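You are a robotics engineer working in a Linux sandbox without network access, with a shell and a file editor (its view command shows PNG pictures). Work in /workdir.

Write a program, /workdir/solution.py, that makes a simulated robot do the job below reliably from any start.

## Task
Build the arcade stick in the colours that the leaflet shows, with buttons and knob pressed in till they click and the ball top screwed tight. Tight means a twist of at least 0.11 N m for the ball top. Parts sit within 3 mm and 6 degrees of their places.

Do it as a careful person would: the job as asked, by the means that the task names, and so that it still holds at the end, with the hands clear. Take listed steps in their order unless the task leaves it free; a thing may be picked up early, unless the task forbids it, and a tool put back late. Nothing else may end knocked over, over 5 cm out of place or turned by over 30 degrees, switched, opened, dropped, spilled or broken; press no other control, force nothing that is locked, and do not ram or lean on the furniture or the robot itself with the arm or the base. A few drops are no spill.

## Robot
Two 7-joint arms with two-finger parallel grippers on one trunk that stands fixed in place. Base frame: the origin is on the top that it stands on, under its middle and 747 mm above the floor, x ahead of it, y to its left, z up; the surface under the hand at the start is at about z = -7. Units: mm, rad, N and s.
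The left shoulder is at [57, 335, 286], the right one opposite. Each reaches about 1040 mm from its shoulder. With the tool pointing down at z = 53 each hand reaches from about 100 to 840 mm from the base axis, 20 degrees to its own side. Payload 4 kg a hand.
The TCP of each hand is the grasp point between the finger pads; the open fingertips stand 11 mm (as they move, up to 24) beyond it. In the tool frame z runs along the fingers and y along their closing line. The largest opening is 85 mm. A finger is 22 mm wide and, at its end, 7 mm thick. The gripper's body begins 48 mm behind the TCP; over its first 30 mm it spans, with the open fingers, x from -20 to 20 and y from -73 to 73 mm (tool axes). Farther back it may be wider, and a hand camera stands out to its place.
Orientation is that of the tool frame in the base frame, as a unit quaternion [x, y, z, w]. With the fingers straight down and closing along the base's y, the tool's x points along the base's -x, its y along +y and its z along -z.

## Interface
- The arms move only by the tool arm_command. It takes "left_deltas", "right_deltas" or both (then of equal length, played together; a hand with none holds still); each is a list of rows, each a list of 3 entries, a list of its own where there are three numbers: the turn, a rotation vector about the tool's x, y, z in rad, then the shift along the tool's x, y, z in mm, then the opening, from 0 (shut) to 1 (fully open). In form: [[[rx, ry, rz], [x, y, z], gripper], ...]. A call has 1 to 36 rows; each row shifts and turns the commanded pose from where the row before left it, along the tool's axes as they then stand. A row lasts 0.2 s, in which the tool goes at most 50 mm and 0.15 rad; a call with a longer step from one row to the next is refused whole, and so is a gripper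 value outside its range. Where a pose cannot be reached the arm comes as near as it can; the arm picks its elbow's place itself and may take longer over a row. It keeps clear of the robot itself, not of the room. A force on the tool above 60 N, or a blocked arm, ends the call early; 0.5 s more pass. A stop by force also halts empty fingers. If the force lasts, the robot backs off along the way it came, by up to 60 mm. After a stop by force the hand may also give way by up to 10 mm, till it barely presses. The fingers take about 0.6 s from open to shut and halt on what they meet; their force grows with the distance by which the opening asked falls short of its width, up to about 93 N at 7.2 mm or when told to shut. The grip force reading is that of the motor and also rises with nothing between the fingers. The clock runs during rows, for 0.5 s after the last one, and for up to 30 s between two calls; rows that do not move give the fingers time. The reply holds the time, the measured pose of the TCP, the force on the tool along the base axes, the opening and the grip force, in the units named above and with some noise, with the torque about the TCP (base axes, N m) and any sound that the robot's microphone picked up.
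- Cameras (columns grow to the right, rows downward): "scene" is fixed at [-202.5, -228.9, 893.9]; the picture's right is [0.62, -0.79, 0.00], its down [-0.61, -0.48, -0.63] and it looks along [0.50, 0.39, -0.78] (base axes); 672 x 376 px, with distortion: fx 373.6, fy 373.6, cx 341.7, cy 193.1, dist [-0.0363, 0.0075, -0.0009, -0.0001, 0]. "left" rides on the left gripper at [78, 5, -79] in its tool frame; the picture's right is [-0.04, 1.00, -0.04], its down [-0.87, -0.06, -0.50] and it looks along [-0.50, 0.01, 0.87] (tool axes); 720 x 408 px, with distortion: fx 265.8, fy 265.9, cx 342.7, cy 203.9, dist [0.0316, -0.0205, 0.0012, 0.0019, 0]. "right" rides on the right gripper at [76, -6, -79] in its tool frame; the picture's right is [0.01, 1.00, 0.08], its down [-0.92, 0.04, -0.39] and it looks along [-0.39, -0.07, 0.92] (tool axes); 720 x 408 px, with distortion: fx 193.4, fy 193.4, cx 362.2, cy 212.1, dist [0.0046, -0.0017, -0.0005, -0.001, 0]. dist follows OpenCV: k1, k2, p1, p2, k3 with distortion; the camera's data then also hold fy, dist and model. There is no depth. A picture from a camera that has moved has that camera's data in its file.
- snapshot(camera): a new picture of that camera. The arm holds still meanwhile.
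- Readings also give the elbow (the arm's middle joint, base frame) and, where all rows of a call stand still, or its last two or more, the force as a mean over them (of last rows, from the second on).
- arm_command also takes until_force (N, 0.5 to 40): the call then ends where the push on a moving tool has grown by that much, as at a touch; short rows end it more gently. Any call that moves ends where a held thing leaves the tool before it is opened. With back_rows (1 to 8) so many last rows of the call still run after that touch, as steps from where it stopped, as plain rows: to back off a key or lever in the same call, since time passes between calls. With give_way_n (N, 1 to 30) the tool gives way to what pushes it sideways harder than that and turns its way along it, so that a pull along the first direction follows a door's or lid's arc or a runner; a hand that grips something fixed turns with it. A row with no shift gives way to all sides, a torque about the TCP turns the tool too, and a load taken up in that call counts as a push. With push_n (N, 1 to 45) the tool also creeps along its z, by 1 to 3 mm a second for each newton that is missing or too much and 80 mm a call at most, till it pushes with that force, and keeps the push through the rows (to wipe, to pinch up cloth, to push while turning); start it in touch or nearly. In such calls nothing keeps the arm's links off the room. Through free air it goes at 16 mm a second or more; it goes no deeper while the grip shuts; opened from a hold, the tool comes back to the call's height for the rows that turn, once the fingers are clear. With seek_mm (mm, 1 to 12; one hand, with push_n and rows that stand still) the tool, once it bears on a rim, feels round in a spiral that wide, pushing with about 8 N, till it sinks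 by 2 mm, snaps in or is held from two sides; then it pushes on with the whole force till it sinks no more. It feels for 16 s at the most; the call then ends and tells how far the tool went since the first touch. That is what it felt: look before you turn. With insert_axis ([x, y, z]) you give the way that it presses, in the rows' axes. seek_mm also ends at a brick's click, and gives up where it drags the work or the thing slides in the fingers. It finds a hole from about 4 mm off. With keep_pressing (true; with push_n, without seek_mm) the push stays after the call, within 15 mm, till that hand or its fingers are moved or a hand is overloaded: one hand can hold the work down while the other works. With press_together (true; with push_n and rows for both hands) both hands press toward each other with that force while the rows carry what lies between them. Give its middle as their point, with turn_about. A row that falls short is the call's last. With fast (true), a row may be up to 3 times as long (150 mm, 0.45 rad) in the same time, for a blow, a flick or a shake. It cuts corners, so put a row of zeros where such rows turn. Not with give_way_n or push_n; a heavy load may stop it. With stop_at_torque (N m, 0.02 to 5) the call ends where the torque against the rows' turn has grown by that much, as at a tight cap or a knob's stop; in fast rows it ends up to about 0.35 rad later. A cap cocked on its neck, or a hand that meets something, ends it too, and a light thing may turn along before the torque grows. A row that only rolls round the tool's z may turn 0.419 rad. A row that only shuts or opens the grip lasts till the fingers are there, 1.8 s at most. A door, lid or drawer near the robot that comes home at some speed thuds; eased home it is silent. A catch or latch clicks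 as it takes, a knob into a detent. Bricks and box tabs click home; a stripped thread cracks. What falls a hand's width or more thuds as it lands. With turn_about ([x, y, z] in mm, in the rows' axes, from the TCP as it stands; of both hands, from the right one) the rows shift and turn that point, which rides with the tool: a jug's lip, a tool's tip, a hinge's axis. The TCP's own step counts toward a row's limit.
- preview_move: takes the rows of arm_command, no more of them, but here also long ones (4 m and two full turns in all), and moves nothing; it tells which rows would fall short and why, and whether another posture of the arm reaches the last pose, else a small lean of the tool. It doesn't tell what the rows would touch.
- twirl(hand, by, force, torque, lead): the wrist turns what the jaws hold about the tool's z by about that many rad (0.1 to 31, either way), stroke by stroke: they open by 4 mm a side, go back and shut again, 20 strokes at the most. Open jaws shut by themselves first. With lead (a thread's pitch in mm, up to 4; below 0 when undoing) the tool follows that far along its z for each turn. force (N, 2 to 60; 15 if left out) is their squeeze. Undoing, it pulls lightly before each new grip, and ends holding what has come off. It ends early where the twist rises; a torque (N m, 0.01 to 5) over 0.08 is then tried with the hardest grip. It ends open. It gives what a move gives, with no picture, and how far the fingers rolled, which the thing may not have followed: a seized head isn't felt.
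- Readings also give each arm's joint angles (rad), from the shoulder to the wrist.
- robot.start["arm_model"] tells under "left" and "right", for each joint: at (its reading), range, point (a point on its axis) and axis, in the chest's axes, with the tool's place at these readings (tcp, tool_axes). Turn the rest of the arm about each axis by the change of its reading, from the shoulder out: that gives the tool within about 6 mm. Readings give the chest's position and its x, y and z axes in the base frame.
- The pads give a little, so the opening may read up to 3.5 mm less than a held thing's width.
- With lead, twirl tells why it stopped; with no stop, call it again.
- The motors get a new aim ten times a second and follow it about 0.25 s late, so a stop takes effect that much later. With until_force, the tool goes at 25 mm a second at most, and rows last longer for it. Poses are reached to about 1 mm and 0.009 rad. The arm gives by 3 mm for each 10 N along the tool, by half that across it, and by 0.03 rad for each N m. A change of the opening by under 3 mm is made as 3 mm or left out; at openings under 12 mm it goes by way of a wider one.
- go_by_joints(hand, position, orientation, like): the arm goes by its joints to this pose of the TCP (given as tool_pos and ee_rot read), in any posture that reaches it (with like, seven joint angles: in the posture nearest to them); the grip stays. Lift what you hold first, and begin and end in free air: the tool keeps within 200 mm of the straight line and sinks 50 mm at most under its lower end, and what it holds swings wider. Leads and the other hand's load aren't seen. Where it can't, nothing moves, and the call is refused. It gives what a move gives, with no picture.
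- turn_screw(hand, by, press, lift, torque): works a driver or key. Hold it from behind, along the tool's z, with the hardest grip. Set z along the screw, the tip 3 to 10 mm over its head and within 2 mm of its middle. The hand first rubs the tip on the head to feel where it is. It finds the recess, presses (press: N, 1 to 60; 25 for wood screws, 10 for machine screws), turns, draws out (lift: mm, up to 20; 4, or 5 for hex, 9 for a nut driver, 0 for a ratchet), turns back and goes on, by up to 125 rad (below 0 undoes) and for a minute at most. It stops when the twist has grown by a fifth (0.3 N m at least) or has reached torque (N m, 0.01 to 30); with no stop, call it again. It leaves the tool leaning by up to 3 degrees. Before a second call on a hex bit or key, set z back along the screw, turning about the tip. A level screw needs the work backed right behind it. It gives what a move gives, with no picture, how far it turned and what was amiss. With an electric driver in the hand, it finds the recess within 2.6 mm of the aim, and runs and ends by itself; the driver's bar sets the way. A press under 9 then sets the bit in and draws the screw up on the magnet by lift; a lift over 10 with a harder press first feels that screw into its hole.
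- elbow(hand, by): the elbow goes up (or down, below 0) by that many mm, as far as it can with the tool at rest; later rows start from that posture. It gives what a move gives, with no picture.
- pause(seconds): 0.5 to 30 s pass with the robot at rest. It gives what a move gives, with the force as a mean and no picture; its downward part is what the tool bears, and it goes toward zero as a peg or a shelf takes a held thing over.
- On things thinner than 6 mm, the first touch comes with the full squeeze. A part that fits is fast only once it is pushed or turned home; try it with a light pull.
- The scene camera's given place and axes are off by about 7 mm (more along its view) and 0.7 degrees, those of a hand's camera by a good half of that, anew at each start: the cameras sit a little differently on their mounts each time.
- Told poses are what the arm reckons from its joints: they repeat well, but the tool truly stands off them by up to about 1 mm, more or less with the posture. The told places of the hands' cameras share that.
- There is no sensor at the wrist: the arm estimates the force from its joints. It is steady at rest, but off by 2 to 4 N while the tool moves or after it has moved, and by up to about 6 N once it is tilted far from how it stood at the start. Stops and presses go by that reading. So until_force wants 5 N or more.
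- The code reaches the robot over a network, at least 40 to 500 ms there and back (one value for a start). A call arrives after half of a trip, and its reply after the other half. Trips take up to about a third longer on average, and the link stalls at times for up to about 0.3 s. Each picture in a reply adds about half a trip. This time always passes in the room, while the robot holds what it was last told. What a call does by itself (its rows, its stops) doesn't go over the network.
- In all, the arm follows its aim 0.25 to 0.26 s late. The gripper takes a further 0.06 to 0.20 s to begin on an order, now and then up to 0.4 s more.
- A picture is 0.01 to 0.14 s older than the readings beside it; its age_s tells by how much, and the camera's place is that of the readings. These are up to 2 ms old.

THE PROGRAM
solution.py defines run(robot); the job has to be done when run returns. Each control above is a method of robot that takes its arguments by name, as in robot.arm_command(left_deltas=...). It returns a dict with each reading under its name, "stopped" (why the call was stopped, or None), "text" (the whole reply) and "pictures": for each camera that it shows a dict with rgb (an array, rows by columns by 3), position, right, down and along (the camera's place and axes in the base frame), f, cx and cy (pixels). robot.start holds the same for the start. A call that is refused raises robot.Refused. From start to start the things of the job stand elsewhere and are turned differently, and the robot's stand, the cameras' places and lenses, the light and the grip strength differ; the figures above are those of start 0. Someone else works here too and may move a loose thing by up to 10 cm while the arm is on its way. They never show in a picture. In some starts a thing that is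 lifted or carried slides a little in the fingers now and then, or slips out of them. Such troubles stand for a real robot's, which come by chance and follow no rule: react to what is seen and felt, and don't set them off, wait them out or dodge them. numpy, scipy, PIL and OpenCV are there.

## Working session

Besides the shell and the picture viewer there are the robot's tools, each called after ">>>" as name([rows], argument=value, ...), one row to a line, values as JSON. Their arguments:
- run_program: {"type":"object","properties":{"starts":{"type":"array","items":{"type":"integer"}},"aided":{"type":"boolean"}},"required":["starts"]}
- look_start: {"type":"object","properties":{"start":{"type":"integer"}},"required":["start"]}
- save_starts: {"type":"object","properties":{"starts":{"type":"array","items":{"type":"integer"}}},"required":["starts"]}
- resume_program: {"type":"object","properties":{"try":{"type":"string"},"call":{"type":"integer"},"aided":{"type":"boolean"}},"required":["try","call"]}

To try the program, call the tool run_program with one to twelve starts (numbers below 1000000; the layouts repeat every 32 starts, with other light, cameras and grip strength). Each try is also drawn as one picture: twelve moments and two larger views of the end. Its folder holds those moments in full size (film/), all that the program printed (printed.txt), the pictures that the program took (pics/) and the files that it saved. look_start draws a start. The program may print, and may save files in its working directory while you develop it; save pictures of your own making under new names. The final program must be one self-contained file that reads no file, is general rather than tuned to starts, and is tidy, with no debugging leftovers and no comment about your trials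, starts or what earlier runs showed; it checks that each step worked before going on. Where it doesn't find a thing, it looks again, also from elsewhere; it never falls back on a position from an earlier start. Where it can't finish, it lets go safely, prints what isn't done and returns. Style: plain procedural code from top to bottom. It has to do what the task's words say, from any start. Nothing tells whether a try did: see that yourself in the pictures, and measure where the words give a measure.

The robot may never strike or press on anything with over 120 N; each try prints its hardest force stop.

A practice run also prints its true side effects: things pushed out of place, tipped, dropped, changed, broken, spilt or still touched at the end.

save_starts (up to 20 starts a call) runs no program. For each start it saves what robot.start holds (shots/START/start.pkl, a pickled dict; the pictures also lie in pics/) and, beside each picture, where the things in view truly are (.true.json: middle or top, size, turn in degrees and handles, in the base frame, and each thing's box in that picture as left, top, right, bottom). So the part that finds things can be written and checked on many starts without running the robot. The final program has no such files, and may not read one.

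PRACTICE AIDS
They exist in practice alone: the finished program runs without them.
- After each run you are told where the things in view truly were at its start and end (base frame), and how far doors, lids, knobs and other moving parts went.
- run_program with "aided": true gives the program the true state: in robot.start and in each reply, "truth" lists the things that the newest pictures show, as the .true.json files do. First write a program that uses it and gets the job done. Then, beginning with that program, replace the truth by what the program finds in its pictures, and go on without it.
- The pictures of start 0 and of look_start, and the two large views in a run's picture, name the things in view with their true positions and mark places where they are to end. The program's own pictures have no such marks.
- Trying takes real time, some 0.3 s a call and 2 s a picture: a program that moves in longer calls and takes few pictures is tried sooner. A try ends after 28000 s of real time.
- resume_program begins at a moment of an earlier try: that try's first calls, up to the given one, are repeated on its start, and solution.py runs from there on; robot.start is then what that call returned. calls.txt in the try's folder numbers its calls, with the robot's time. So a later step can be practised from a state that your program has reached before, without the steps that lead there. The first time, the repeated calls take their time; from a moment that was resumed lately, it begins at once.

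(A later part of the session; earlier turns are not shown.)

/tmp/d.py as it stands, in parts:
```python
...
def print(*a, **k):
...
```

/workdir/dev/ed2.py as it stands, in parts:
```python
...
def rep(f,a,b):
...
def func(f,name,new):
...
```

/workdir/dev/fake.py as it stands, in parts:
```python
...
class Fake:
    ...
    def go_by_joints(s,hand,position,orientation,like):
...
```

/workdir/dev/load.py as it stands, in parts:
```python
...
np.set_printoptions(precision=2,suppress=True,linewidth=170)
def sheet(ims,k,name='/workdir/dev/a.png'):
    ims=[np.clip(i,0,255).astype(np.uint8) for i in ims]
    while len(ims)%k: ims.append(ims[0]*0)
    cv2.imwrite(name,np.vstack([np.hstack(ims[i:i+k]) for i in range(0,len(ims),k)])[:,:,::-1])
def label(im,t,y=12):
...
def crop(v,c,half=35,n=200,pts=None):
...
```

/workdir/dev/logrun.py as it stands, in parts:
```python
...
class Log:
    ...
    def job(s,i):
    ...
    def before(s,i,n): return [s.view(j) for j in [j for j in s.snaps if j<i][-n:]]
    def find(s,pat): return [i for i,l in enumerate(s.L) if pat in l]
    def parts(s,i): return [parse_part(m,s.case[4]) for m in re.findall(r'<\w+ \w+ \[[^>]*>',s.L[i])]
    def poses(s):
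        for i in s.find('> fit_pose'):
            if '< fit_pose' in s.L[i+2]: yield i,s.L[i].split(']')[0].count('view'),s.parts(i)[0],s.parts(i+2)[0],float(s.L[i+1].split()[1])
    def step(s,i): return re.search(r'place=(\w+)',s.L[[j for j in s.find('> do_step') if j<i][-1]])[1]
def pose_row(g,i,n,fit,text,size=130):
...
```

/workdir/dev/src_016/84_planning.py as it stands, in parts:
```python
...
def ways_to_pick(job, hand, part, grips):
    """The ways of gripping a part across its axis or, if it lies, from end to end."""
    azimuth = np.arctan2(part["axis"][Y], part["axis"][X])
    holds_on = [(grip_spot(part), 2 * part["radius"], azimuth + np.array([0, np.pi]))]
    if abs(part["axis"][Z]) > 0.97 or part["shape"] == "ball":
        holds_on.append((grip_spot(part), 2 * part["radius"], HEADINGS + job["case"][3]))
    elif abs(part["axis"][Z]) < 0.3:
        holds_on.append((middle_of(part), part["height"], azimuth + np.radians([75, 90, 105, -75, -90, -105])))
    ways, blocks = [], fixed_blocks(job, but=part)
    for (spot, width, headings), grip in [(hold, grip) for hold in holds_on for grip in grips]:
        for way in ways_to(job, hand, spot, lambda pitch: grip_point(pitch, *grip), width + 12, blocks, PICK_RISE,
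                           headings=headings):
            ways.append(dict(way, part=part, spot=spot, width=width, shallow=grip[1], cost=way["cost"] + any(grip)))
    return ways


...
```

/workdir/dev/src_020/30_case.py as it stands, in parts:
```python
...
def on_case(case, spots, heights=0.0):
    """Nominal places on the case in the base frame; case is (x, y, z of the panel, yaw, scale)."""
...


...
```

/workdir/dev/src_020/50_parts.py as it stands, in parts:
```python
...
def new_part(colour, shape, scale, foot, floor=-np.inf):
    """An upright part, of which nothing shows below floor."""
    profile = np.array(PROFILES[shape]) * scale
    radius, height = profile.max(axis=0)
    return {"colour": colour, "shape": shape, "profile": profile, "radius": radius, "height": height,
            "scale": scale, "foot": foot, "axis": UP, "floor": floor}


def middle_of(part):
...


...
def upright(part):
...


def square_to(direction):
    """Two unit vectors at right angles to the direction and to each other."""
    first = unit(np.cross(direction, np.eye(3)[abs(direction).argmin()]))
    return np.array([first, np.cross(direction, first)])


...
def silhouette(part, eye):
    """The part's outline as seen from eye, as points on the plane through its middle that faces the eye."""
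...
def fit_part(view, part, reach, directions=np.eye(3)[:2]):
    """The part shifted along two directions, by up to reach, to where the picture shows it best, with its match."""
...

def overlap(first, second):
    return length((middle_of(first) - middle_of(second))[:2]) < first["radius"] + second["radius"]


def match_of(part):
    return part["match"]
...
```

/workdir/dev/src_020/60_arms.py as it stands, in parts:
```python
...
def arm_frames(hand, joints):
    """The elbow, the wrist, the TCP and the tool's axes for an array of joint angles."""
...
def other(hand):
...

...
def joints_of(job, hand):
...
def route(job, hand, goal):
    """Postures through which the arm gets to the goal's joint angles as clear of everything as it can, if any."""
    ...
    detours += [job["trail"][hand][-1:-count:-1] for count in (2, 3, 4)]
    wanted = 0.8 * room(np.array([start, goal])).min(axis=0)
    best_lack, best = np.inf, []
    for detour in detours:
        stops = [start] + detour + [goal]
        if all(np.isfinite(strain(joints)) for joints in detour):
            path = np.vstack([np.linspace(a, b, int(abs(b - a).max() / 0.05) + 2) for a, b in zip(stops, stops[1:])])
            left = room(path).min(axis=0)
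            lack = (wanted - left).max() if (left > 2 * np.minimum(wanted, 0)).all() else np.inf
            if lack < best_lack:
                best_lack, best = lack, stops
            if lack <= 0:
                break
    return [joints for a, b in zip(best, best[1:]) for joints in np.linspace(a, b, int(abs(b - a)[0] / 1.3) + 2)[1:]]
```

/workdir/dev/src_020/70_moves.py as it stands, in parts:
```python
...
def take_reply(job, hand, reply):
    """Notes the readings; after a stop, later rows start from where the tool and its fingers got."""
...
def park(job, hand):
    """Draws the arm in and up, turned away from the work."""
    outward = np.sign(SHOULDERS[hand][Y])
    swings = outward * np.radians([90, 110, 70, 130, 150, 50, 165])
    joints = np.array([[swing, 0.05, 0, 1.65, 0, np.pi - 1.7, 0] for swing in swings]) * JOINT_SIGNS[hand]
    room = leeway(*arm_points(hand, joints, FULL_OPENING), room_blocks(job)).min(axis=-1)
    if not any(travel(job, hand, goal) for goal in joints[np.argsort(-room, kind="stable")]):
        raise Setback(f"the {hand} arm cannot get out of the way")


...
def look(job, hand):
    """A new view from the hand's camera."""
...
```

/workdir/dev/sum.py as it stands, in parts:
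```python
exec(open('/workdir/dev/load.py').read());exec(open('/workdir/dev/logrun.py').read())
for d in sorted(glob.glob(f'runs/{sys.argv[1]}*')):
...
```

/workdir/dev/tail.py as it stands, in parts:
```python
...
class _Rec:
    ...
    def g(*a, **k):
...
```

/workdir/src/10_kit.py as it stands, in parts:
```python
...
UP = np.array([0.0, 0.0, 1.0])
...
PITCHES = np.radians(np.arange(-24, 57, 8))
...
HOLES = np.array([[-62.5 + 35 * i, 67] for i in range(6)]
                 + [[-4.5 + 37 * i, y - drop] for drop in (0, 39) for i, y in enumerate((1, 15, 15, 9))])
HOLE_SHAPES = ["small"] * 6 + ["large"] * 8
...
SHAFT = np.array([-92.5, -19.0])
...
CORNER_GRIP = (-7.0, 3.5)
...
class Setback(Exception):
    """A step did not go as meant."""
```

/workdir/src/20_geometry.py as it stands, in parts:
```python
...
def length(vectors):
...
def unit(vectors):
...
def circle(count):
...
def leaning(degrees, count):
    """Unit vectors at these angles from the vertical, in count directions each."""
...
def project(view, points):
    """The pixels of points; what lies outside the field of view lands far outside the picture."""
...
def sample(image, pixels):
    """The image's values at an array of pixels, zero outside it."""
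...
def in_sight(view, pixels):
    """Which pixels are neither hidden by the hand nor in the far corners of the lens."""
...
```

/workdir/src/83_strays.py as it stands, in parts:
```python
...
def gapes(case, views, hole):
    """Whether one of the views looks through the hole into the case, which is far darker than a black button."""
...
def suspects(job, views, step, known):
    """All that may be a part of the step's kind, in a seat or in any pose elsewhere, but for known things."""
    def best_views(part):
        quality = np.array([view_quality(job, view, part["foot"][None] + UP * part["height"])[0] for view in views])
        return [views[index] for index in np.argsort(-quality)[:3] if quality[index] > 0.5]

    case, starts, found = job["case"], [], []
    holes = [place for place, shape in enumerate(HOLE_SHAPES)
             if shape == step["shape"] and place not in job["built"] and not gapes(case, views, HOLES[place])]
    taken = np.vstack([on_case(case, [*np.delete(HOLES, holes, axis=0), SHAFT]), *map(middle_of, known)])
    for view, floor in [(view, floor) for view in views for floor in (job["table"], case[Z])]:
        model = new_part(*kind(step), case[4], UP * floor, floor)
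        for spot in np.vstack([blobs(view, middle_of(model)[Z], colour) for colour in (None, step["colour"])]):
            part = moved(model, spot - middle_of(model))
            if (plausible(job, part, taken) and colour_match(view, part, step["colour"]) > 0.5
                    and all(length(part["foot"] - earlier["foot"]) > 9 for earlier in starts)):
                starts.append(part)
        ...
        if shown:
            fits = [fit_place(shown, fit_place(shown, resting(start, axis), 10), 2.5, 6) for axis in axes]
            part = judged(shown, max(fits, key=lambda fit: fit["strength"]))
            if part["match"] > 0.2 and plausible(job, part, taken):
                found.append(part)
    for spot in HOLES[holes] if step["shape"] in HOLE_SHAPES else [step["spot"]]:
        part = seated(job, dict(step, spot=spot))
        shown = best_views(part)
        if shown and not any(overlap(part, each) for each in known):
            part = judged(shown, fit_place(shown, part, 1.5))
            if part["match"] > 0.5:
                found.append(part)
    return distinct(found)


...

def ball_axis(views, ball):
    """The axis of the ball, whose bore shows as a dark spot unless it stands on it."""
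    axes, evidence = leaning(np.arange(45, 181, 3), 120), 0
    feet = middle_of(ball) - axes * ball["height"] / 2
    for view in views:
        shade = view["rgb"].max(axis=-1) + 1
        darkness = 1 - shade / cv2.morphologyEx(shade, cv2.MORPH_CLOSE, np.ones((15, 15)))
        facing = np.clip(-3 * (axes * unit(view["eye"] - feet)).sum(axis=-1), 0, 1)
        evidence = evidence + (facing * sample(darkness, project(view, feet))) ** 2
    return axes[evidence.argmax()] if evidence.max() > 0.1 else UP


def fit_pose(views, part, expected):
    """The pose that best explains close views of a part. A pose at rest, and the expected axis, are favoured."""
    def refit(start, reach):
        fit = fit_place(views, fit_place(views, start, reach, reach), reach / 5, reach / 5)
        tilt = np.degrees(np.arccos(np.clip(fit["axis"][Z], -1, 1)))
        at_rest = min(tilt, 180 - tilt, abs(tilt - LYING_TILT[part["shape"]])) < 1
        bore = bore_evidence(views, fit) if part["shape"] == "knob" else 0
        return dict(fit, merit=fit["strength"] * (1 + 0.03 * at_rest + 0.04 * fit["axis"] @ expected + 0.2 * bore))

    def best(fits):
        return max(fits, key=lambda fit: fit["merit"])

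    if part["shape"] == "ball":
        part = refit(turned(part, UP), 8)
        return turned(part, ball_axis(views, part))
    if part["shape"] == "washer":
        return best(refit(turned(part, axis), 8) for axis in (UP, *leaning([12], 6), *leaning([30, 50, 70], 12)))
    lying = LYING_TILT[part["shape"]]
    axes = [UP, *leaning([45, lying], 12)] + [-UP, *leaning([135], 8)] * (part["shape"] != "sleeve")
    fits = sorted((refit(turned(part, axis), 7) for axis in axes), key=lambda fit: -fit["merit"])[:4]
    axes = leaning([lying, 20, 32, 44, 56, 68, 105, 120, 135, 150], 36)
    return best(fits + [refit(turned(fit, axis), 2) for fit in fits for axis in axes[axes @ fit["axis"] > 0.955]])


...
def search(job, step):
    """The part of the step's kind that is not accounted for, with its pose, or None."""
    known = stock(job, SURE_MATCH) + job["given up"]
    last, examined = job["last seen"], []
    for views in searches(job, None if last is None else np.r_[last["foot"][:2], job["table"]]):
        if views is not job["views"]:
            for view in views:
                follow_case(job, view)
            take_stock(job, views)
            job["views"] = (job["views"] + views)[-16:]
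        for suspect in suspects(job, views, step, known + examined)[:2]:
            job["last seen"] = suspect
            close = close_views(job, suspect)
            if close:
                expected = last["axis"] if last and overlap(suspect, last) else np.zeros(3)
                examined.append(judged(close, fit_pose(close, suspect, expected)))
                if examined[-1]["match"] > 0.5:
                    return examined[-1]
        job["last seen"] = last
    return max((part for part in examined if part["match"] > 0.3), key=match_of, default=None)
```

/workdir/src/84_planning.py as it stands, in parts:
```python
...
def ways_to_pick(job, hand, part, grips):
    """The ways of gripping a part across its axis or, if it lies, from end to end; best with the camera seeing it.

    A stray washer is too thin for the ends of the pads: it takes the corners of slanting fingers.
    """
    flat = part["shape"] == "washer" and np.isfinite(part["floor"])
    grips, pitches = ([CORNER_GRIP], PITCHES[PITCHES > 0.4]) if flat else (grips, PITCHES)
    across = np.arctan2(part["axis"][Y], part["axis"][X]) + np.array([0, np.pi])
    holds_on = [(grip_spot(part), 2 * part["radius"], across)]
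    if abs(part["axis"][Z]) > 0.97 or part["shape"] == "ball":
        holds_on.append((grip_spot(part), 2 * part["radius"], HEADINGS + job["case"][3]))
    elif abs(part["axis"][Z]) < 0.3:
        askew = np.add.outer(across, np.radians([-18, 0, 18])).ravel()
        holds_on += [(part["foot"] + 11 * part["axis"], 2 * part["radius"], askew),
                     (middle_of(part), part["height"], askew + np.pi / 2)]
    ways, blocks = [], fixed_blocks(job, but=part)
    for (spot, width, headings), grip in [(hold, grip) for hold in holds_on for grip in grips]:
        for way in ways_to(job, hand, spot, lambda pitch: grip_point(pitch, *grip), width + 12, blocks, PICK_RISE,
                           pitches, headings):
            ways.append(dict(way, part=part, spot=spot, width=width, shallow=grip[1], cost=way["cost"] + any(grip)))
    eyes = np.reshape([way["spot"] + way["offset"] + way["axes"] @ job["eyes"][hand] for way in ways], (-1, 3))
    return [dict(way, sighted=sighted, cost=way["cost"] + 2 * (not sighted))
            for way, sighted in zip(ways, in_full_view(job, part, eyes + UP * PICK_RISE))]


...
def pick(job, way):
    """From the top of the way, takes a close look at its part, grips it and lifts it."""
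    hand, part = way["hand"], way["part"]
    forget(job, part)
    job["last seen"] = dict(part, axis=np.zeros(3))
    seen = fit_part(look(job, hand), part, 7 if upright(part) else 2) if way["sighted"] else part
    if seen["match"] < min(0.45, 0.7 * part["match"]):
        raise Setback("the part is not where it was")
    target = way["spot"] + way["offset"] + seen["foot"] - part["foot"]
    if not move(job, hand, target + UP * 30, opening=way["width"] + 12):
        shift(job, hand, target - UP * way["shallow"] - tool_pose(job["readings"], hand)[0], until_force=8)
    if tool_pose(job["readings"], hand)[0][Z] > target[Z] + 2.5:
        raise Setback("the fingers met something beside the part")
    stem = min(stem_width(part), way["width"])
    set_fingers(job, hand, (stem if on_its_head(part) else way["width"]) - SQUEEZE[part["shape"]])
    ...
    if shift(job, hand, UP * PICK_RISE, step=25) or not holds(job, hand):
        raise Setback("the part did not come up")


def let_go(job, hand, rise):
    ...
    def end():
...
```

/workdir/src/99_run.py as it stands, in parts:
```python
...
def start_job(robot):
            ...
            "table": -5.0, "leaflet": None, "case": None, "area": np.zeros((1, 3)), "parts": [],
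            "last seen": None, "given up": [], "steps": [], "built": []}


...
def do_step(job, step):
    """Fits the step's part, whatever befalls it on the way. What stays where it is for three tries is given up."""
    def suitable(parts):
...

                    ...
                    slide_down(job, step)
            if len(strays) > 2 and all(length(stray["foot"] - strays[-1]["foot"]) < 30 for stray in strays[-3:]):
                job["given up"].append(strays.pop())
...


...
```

```bash
cd /workdir && cat > /tmp/e.py <<'E'
exec(open('dev/ed2.py').read())
func('83_strays.py','ball_axis','''def ball_axis(views, ball, expected):
    """The axis of the ball, whose bore shows as a dark spot. Out of sight, it is as expected or right underneath."""
    axes, evidence, exposure = leaning(np.arange(45, 181, 3), 120), 0, 0.1
    feet = middle_of(ball) - axes * ball["height"] / 2
    for view in views:
        shade, size = view["rgb"].mean(axis=-1) + 1, int(8 * view["focal"][0] / length(view["eye"] - ball["foot"])) | 1
        darkness = 1 - shade / cv2.morphologyEx(shade, cv2.MORPH_CLOSE, np.ones((size, size)))
        facing = np.maximum(-(axes * unit(view["eye"] - feet)).sum(axis=-1), 0)
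        evidence, exposure = evidence + facing * sample(darkness, project(view, feet)), exposure + facing
    if (evidence / exposure).max() > 0.3:
        return axes[(evidence / exposure).argmax()]
    return expected if 0.1 < expected[Z] < 0.82 else UP
''')
rep('83_strays.py','length(view["eye"] - ball["foot"])) | 1','length(view["eye"] - middle)) | 1')
rep('83_strays.py','''    axes, evidence, exposure = leaning(np.arange(45, 181, 3), 120), 0, 0.1
    feet = middle_of(ball) -''','''    middle, axes, evidence, exposure = middle_of(ball), leaning(np.arange(45, 181, 3), 120), 0, 0.1
    feet = middle -''')
rep('83_strays.py','ball_axis(views, part))','ball_axis(views, part, expected))')
func('83_strays.py','gapes','''def shade_at(case, views, spot, radius, height):
    """How bright the darkest of the views shows what is over a spot of the panel, as a share of the panel around it."""
    shares = [1.0]
    for view in views:
        inside = project(view, on_case(case, spot + radius * circle(12), height))
        around = project(view, on_case(case, spot + 18.5 * circle(12), 1))
        if in_sight(view, around).all():
            inside, around = (sample(view["rgb"], pixels).max(axis=-1) for pixels in (inside, around))
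            shares.append(inside.mean() / (np.percentile(around, 70) + 1))
    return min(shares)


def is_empty(case, views, shape, spot):
    """Whether a seat is plainly empty: the inside of the case is darker than a button, and the bare shaft is bright."""
    if shape in HOLE_SHAPES:
        return shade_at(case, views, spot, 6, 1) < 0.21
    return shape == "sleeve" and shade_at(case, views, spot, 3, 17) > 0.55
''')
rep('83_strays.py','and not gapes(case, views, HOLES[place])]','and not is_empty(case, views, shape, HOLES[place])]')
rep('83_strays.py','if shown and not any(overlap(part, each) for each in known):','if shown and not is_empty(case, views, step["shape"], spot) and not any(overlap(part, each) for each in known):')
func('50_parts.py','overlap','''def overlap(first, second):
    """Whether the two stand for one thing; two that both match well may touch and overhang each other."""
    share = 0.72 if min(first["match"], second["match"]) > 0.5 else 1
    return length((middle_of(first) - middle_of(second))[:2]) < share * (first["radius"] + second["radius"])
''')
rep('50_parts.py','"axis": UP, "floor": floor}','"axis": UP, "floor": floor, "match": 0.0}')
rep('50_parts.py','''def square_to(''','''def astray(part):
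    """Whether the part had to be searched for; only then is it known what it lies on."""
    return np.isfinite(part["floor"])


def square_to(''')
rep('84_planning.py','''    flat = part["shape"] == "washer" and np.isfinite(part["floor"])
    grips, pitches = ([CORNER_GRIP], PITCHES[PITCHES > 0.4]) if flat else (grips, PITCHES)
''','''    def surcharge(way, sighted):
        return 2 * (not sighted) + 6 * sum(length(way["spot"] - failed["spot"]) < 15 and
                                           abs(way["axes"][:, Y] @ failed["axes"][:, Y]) > 0.98 for failed in job["tried"])

    flat = part["shape"] == "washer" and astray(part)
    grips, pitches = ([CORNER_GRIP], PITCHES[PITCHES > 0.6]) if flat else (grips, PITCHES)
''')
rep('84_planning.py','cost=way["cost"] + 2 * (not sighted))','cost=way["cost"] + surcharge(way, sighted))')
rep('84_planning.py','''    job["last seen"] = dict(part, axis=np.zeros(3))
    seen = fit_part(look(job, hand), part, 7 if upright(part) else 2) if way["sighted"] else part
    if seen["match"] < min(0.45, 0.7 * part["match"]):
        raise Setback("the part is not where it was")
''','''    job["last seen"] = dict(part, axis=np.zeros(3))
    seen = fit_part(look(job, hand), part, 7 if upright(part) else 2) if way["sighted"] else part
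    if seen["match"] < min(0.45, 0.7 * part["match"]):
        if not astray(part):
            raise Setback("the part is not where it was")
        seen = part
    job["tried"].append(way)
''')
rep('84_planning.py','''        raise Setback("the part did not come up")
''','''        raise Setback("the part did not come up")
    job["tried"].clear()
''')
rep('99_run.py','"given up": [], ','"tried": [], "given up": [], ')
rep('99_run.py','for three tries','for four tries')
rep('99_run.py','if len(strays) > 2 and all(length(stray["foot"] - strays[-1]["foot"]) < 30 for stray in strays[-3:]):','if len(strays) > 3 and all(length(stray["foot"] - strays[-1]["foot"]) < 30 for stray in strays[-4:]):')
rep('60_arms.py','if (left > 2 * np.minimum(wanted, 0)).all() else','if (left > np.minimum(2 * wanted, 0.3 * wanted)).all() else')
func('70_moves.py','travel','''def take_posture(job, hand, joints):
    """Moves the arm straight to these joint angles. Returns whether the robot would do it."""
    tcp, axes = arm_frames(hand, joints)[2:]
    try:
        reply = job["robot"].go_by_joints(hand=hand, position=tcp.tolist(), like=joints.tolist(),
                                          orientation=Rotation.from_matrix(axes).as_quat().tolist())
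    except job["robot"].Refused:
        return False
    job["aim"][hand] = (tcp, axes)
    if take_reply(job, hand, reply):
        raise Setback(f"the {hand} arm stopped on its way: {reply['stopped']}")
    return True


def travel(job, hand, goal):
    """Takes the arm through free air to the goal's joint angles. Returns whether there was a way."""
    stops = route(job, hand, goal)
    for joints in stops:
        job["trail"][hand].append(joints_of(job, hand))
        if not take_posture(job, hand, joints):
            job["trail"][hand].pop()
            return False
    return len(stops) > 0
''')
rep('70_moves.py','"""Draws the arm in and up, turned away from the work."""','"""Draws the arm in and up, turned away from the work. Out of a tight spot it goes back the way it came."""')
rep('70_moves.py','''    if not any(travel(job, hand, goal) for goal in joints[np.argsort(-room, kind="stable")]):
        raise Setback(f"the {hand} arm cannot get out of the way")
''','''    way_back = job["trail"][hand][-3:]
    while not any(travel(job, hand, goal) for goal in joints[np.argsort(-room, kind="stable")]):
        if not way_back or not take_posture(job, hand, way_back.pop()):
            raise Setback(f"the {hand} arm cannot get out of the way")
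''')
E
python3 /tmp/e.py && dev/build.sh && cat > /tmp/v.py <<'E'
exec(open('dev/load.py').read()); exec(open('dev/logrun.py').read())
import glob
for d in sorted(glob.glob('runs/024*')+glob.glob('runs/017*')):
    d=d[5:]; g=Log(d)
    a=[i for i in g.find('> check_seated') if 'sleeve' in g.L[i]]; b=[i for i in g.find('> do_step') if 'sleeve' in g.L[i]]
    if not b: continue
    bare=[];full=[]
    for k in [k for k in g.snaps if k<b[0]][-14:]+([k for k in g.snaps if k>b[0]][:20] if d.endswith('t50') else []): bare.append(shade_at(g.job(k+4)['case'],[g.view(k)],SHAFT,3,17))
    if a and not d.endswith('t50'):
        for k in [k for k in g.snaps if k>a[-1]][:5]: full.append(shade_at(g.job(k+3)['case'],[g.view(k)],SHAFT,3,17))
    print(d,np.sort(bare)[:3].round(2),np.round(full,2))
E
python3 /tmp/v.py; sed -n '385,442p' runs/024_start42/log.txt | grep -v "snap\|follow_case\|suspects\|take_stock\|close_views\|back_off\|go_by" | cut -c1-190 | tail -8;  grep -B6 "!! pick Setback('the fingers met" runs/024_start42/log.txt | cut -c1-190
```

```text
1816 solution.py
017_start103 [0.66 0.71 0.71] [0.52 0.26 1.   0.22 0.63]
017_start111 [0.78 0.81 0.85] [0.3  0.28 1.   0.36 0.41]
017_start129 [0.7  0.72 0.73] [0.27 0.27 0.23 0.26 0.43]
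017_start143 [0.75 0.75 0.77] [0.33 0.34 1.   0.26 0.39]
017_start145 [0.65 0.68 0.69] [0.33 0.8  1.   0.24 0.52]
017_start146 [0.74 0.77 1.  ] [0.28 0.29 1.   0.27 0.29]
017_start148 [0.68 0.68 0.71] [0.25 0.26 1.   0.29 0.29]
017_start149 [0.55 0.67 0.67] [0.35 0.35 1.   0.27 0.59]
017_start154 [0.64 0.66 0.68] [0.36 0.32 1.   0.25 0.54]
017_start155 [0.67 0.72 0.72] [0.23 0.28 1.   0.25 0.31]
017_start97 [0.77 0.78 0.8 ] [0.32 0.33 0.28 0.32 0.48]
017_start98 [0.6  0.71 0.71] [0.32 0.31 1.   0.32 0.41]
024_start40 [0.66 0.68 0.68] [0.36 0.37 1.   0.42 1.  ]
024_start42 [0.64 0.66 0.68] [0.26 0.24 1.   0.43 0.38]
024_start45 [0.69 0.7  0.71] [0.4  0.36 1.   0.37 1.  ]
024_start46 [0.61 0.7  0.7 ] [0.31 0.26 1.   0.33 0.75]
024_start48 [0.69 0.72 0.72] [0.46 0.3  1.   0.6  0.56]
024_start50 [0.7  0.7  0.71] []
024_start51 [0.69 0.71 0.72] [0.21 0.3  1.   0.45 1.  ]
024_start54 [0.68 0.7  0.71] [0.28 0.28 1.   0.62 1.  ]
024_start56 [0.74 0.76 0.79] [0.26 0.31 1.   0.36 1.  ]
    JUDGED 0.15
    < fit_pose <orange small [ 252.57 -262.89  16.02] 0.25 tilt 180 az -180>
    > fit_pose [view, view, view, view] <orange small [ 549.53 -306.61 -10.33] 0.49> [0. 0. 0.]
    JUDGED 0.51
    < fit_pose <orange small [ 547.78 -303.46  -7.53] 0.62>
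  < search <orange small [ 547.78 -303.46  -7.53] 0.51>
  > bring {place=5 colour=orange shape=small} [<orange small [ 547.78 -303.46  -7.53] 0.51>]
    > pick {hand=right cost=2.79 pitch=0.00 heading=4.25 part=<orange small [ 547.78 -303.46  -7.53] 0.51> width=26.80 shallow=0.00 sighted=True}
    #227 go_by r  [363.4, -615.3, 251.9] F [-1.7, 1.3, 1.1] w 85.3 T 0.05 t 533.1  
    #228 go_by r  [528.6, -299.2, 129.2] F [1.1, -1.4, 1.5] w 85.3 T 0.04 t 537.3  
    > pick {hand=right cost=2.81 pitch=0.00 heading=3.99 part=<orange small [ 528.76 -299.27  -8.33] 0.61> width=26.80 shallow=0.00 sighted=True}
      #229 snap right
      #230 arm_c r  [528.6, -301.1, 59.2] F [-1.1, 0.2, -0.2] w 38.9 T 0.01 t 539.1  
      #231 arm_c r {until_force=8} [529.7, -300.8, 39.6] F [-0.4, 0.3, 1.7] w 38.9 T -0.02 t 540.9  stopped in row 1 (right hand): TOUCH
      !! pick Setback('the fingers met something beside the part')
```

```bash
cd /workdir && cat > /tmp/v.py <<'E'
exec(open('dev/load.py').read()); exec(open('dev/logrun.py').read())
rows=[]
g=Log('024_start42'); ims=[]
for i in g.find('> pick'):
    if any('!! pick' in l for l in g.L[i:i+7]) and 'washer' not in g.L[i] and 'ball' not in g.L[i]:
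        p=g.parts(i)[0]; v=g.view(i+1); f=fit_part(v,p,7); ims.append(label(crop(v,middle_of(f),70,240,silhouette(f,v['eye'])),'%d %.2f %.2f'%(i,p['match'],f['match'])))
g=Log('024_start56')
for i in g.find('> pick'):
    if any('!! pick' in l for l in g.L[i:i+7]):
        p=g.parts(i)[0]; v=g.view(i+1); f=fit_part(v,p,7); ims.append(label(crop(v,middle_of(f),70,240,silhouette(f,v['eye'])),'%d %.2f %.2f'%(i,p['match'],f['match'])))
rows.append(np.hstack(ims+[ims[0]*0]*(4-len(ims))))
for d,lo,hi in (('024_start42',430,440),('024_start42',870,880),('024_start54',490,500)):
    g=Log(d)
    for i,n,sus,fit,j in g.poses():
        if lo<=i<=hi and j>0.35:
            V=g.before(i,n);ims=[crop(v,middle_of(fit),70,240,silhouette(fit,v['eye'])) for v in V]+[np.zeros((240,240,3),np.uint8)]*(4-n)
            rows.append(label(np.hstack(ims),f'{d[-2:]} {i} j{j}'))
cv2.imwrite('dev/a.png',np.vstack(rows)[:,:,::-1])
E
python3 /tmp/v.py; grep -n "JUDGED\|< fit_pose\|> survey\|> search" runs/024_start54/log.txt | head -20 | cut -c1-130
```

```text
1:> survey 
253:  > search {place=5 colour=orange shape=small}
267:    JUDGED -0.00
268:    < fit_pose <orange small [ 201.37 -284.09  10.5 ] 0.01 tilt 83 az 0>
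283:    JUDGED 0.02
284:    < fit_pose <orange small [299.54 224.48 23.63] 0.04 tilt 135 az 20>
316:    JUDGED 0.26
317:    < fit_pose <orange small [370.14 259.96 -12.82] 0.35 tilt 56 az -110>
333:    JUDGED 0.09
334:    < fit_pose <orange small [ 398.07 -340.31  9.24] 0.14 tilt 135 az 180>
335:    > survey 340 0.70
396:    JUDGED 0.50
397:    < fit_pose <orange small [270.73 326.93 -5.91] 0.62>
411:    JUDGED 0.15
412:    < fit_pose <orange small [270.76 54.64 18.71] 0.24 tilt 83 az 100>
413:    > survey 440 -0.90
476:    JUDGED 0.30
477:    < fit_pose <orange small [562.63 216.47 -0.44] 0.45 tilt 135 az -30>
498:    JUDGED 0.07
499:    < fit_pose <orange small [ -41.33 -116.31  15.11] 0.13 tilt 83 az -90>
```

View /workdir/dev/a.png

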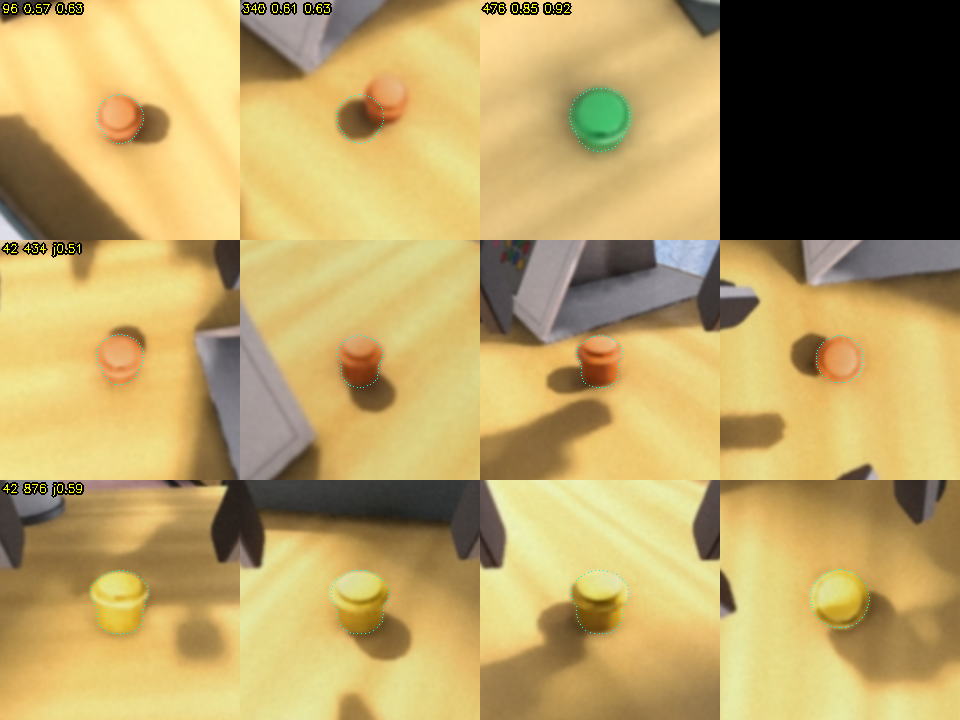

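```bash
cd /workdir && cat > /tmp/e.py <<'E'
exec(open('dev/ed2.py').read())
rep('83_strays.py','if examined[-1]["match"] > 0.5:','if examined[-1]["match"] > 0.46:')
rep('84_planning.py','''        return 2 * (not sighted) + 6 * sum(length(way["spot"] - failed["spot"]) < 15 and
                                           abs(way["axes"][:, Y] @ failed["axes"][:, Y]) > 0.98 for failed in job["tried"])
''','''        failed = [tried["axes"][:, Y] for tried in job["tried"] if length(way["spot"] - tried["spot"]) < 15]
        return 2 * (not sighted) + 6 * sum(abs(way["axes"][:, Y] @ line) > 0.98 for line in failed)
''')
rep('84_planning.py','''    """The ways of gripping a part across its axis or, if it lies, from end to end; best with the camera seeing it.

''','''    """The ways of gripping a part across its axis or, if it lies, from end to end.

    Those are dearer in which the camera does not see it, and those that have already failed.
''')
E
python3 /tmp/e.py; dev/build.sh final; awk 'length>120{print FILENAME":"FNR": "length}' src/*.py; python3 - <<'E'
import re,ast
s=open('/workdir/solution.py').read(); t=ast.parse(s)
names=[n.name for n in t.body if isinstance(n,ast.FunctionDef)]+[x.id for n in t.body if isinstance(n,ast.Assign) for x in ast.walk(n.targets[0]) if isinstance(x,ast.Name)]
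print('unused',[n for n in names if len(re.findall(r'\b'+n+r'\b',s))<2])
E
grep -n "" src/*.py | awk -F: '{l=$0; sub(/^[^:]*:[^:]*:/,"",l); if(length(l)>120) print}'
```

```text
1752 solution.py
src/40_leaflet.py:79: 125
src/60_arms.py:17: 121
src/60_arms.py:154: 122
src/60_arms.py:191: 127
src/80_survey.py:110: 121
src/82_finding.py:28: 121
unused []
src/40_leaflet.py:79:        ranking = sorted((likeness(colour, balance * inks(hole, 0.45 * radius)).mean(), colour) for colour in COLOURS[shape])
src/60_arms.py:17:    bend = np.arccos(np.clip((x * x + y * y + z * z - UPPER_ARM ** 2 - FOREARM ** 2) / (2 * UPPER_ARM * FOREARM), -1, 1))
src/60_arms.py:154:    low, top = (np.array([solve_joints(hand, tcp + UP * lift, axes, swivel) for swivel in SWIVELS]) for lift in (0, rise))
src/60_arms.py:191:        detours += [[drawn_in(joints, lean, bend) for joints in stops] for stops in ([middle], [start], [goal], [start, goal])]
src/80_survey.py:110:    return [dict(zip(("place", "colour", "shape", "spot"), step)) for step in buttons[:6] + [knob] + buttons[6:] + stick]
src/82_finding.py:28:        options.append((np.average(length(feet + rise * rays / rays[:, Z:] - foot) ** 2, weights=weights) + doubt, foot))
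```

```bash
cd /workdir && awk 'length>120 {print FILENAME": "FNR": "$0}' src/*.py && cat dev/build.sh && wc -l src/*.py
```

```text
src/40_leaflet.py: 79:         ranking = sorted((likeness(colour, balance * inks(hole, 0.45 * radius)).mean(), colour) for colour in COLOURS[shape])
src/60_arms.py: 17:     bend = np.arccos(np.clip((x * x + y * y + z * z - UPPER_ARM ** 2 - FOREARM ** 2) / (2 * UPPER_ARM * FOREARM), -1, 1))
src/60_arms.py: 154:     low, top = (np.array([solve_joints(hand, tcp + UP * lift, axes, swivel) for swivel in SWIVELS]) for lift in (0, rise))
src/60_arms.py: 191:         detours += [[drawn_in(joints, lean, bend) for joints in stops] for stops in ([middle], [start], [goal], [start, goal])]
src/80_survey.py: 110:     return [dict(zip(("place", "colour", "shape", "spot"), step)) for step in buttons[:6] + [knob] + buttons[6:] + stick]
src/82_finding.py: 28:         options.append((np.average(length(feet + rise * rays / rays[:, Z:] - foot) ** 2, weights=weights) + doubt, foot))
#!/bin/bash
# build.sh [final]
cd /workdir
cat src/[0-9]*.py > solution.py
if [ "$1" != final ]; then echo "TRACED = '$(cat dev/traced.txt | tr '\n' ' ')'" >> solution.py; cat dev/tail.py >> solution.py; [ -n "$1" ] && cat $1 >> solution.py; fi
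python3 -m pyflakes solution.py 2>/dev/null | head; python3 -c "import ast;ast.parse(open('solution.py').read())"; wc -l solution.py
   81 src/10_kit.py
  174 src/20_geometry.py
  109 src/30_case.py
   84 src/40_leaflet.py
  132 src/50_parts.py
  207 src/60_arms.py
  127 src/70_moves.py
  133 src/80_survey.py
   78 src/82_finding.py
  212 src/83_strays.py
  296 src/84_planning.py
  119 src/99_run.py
 1752 total
```

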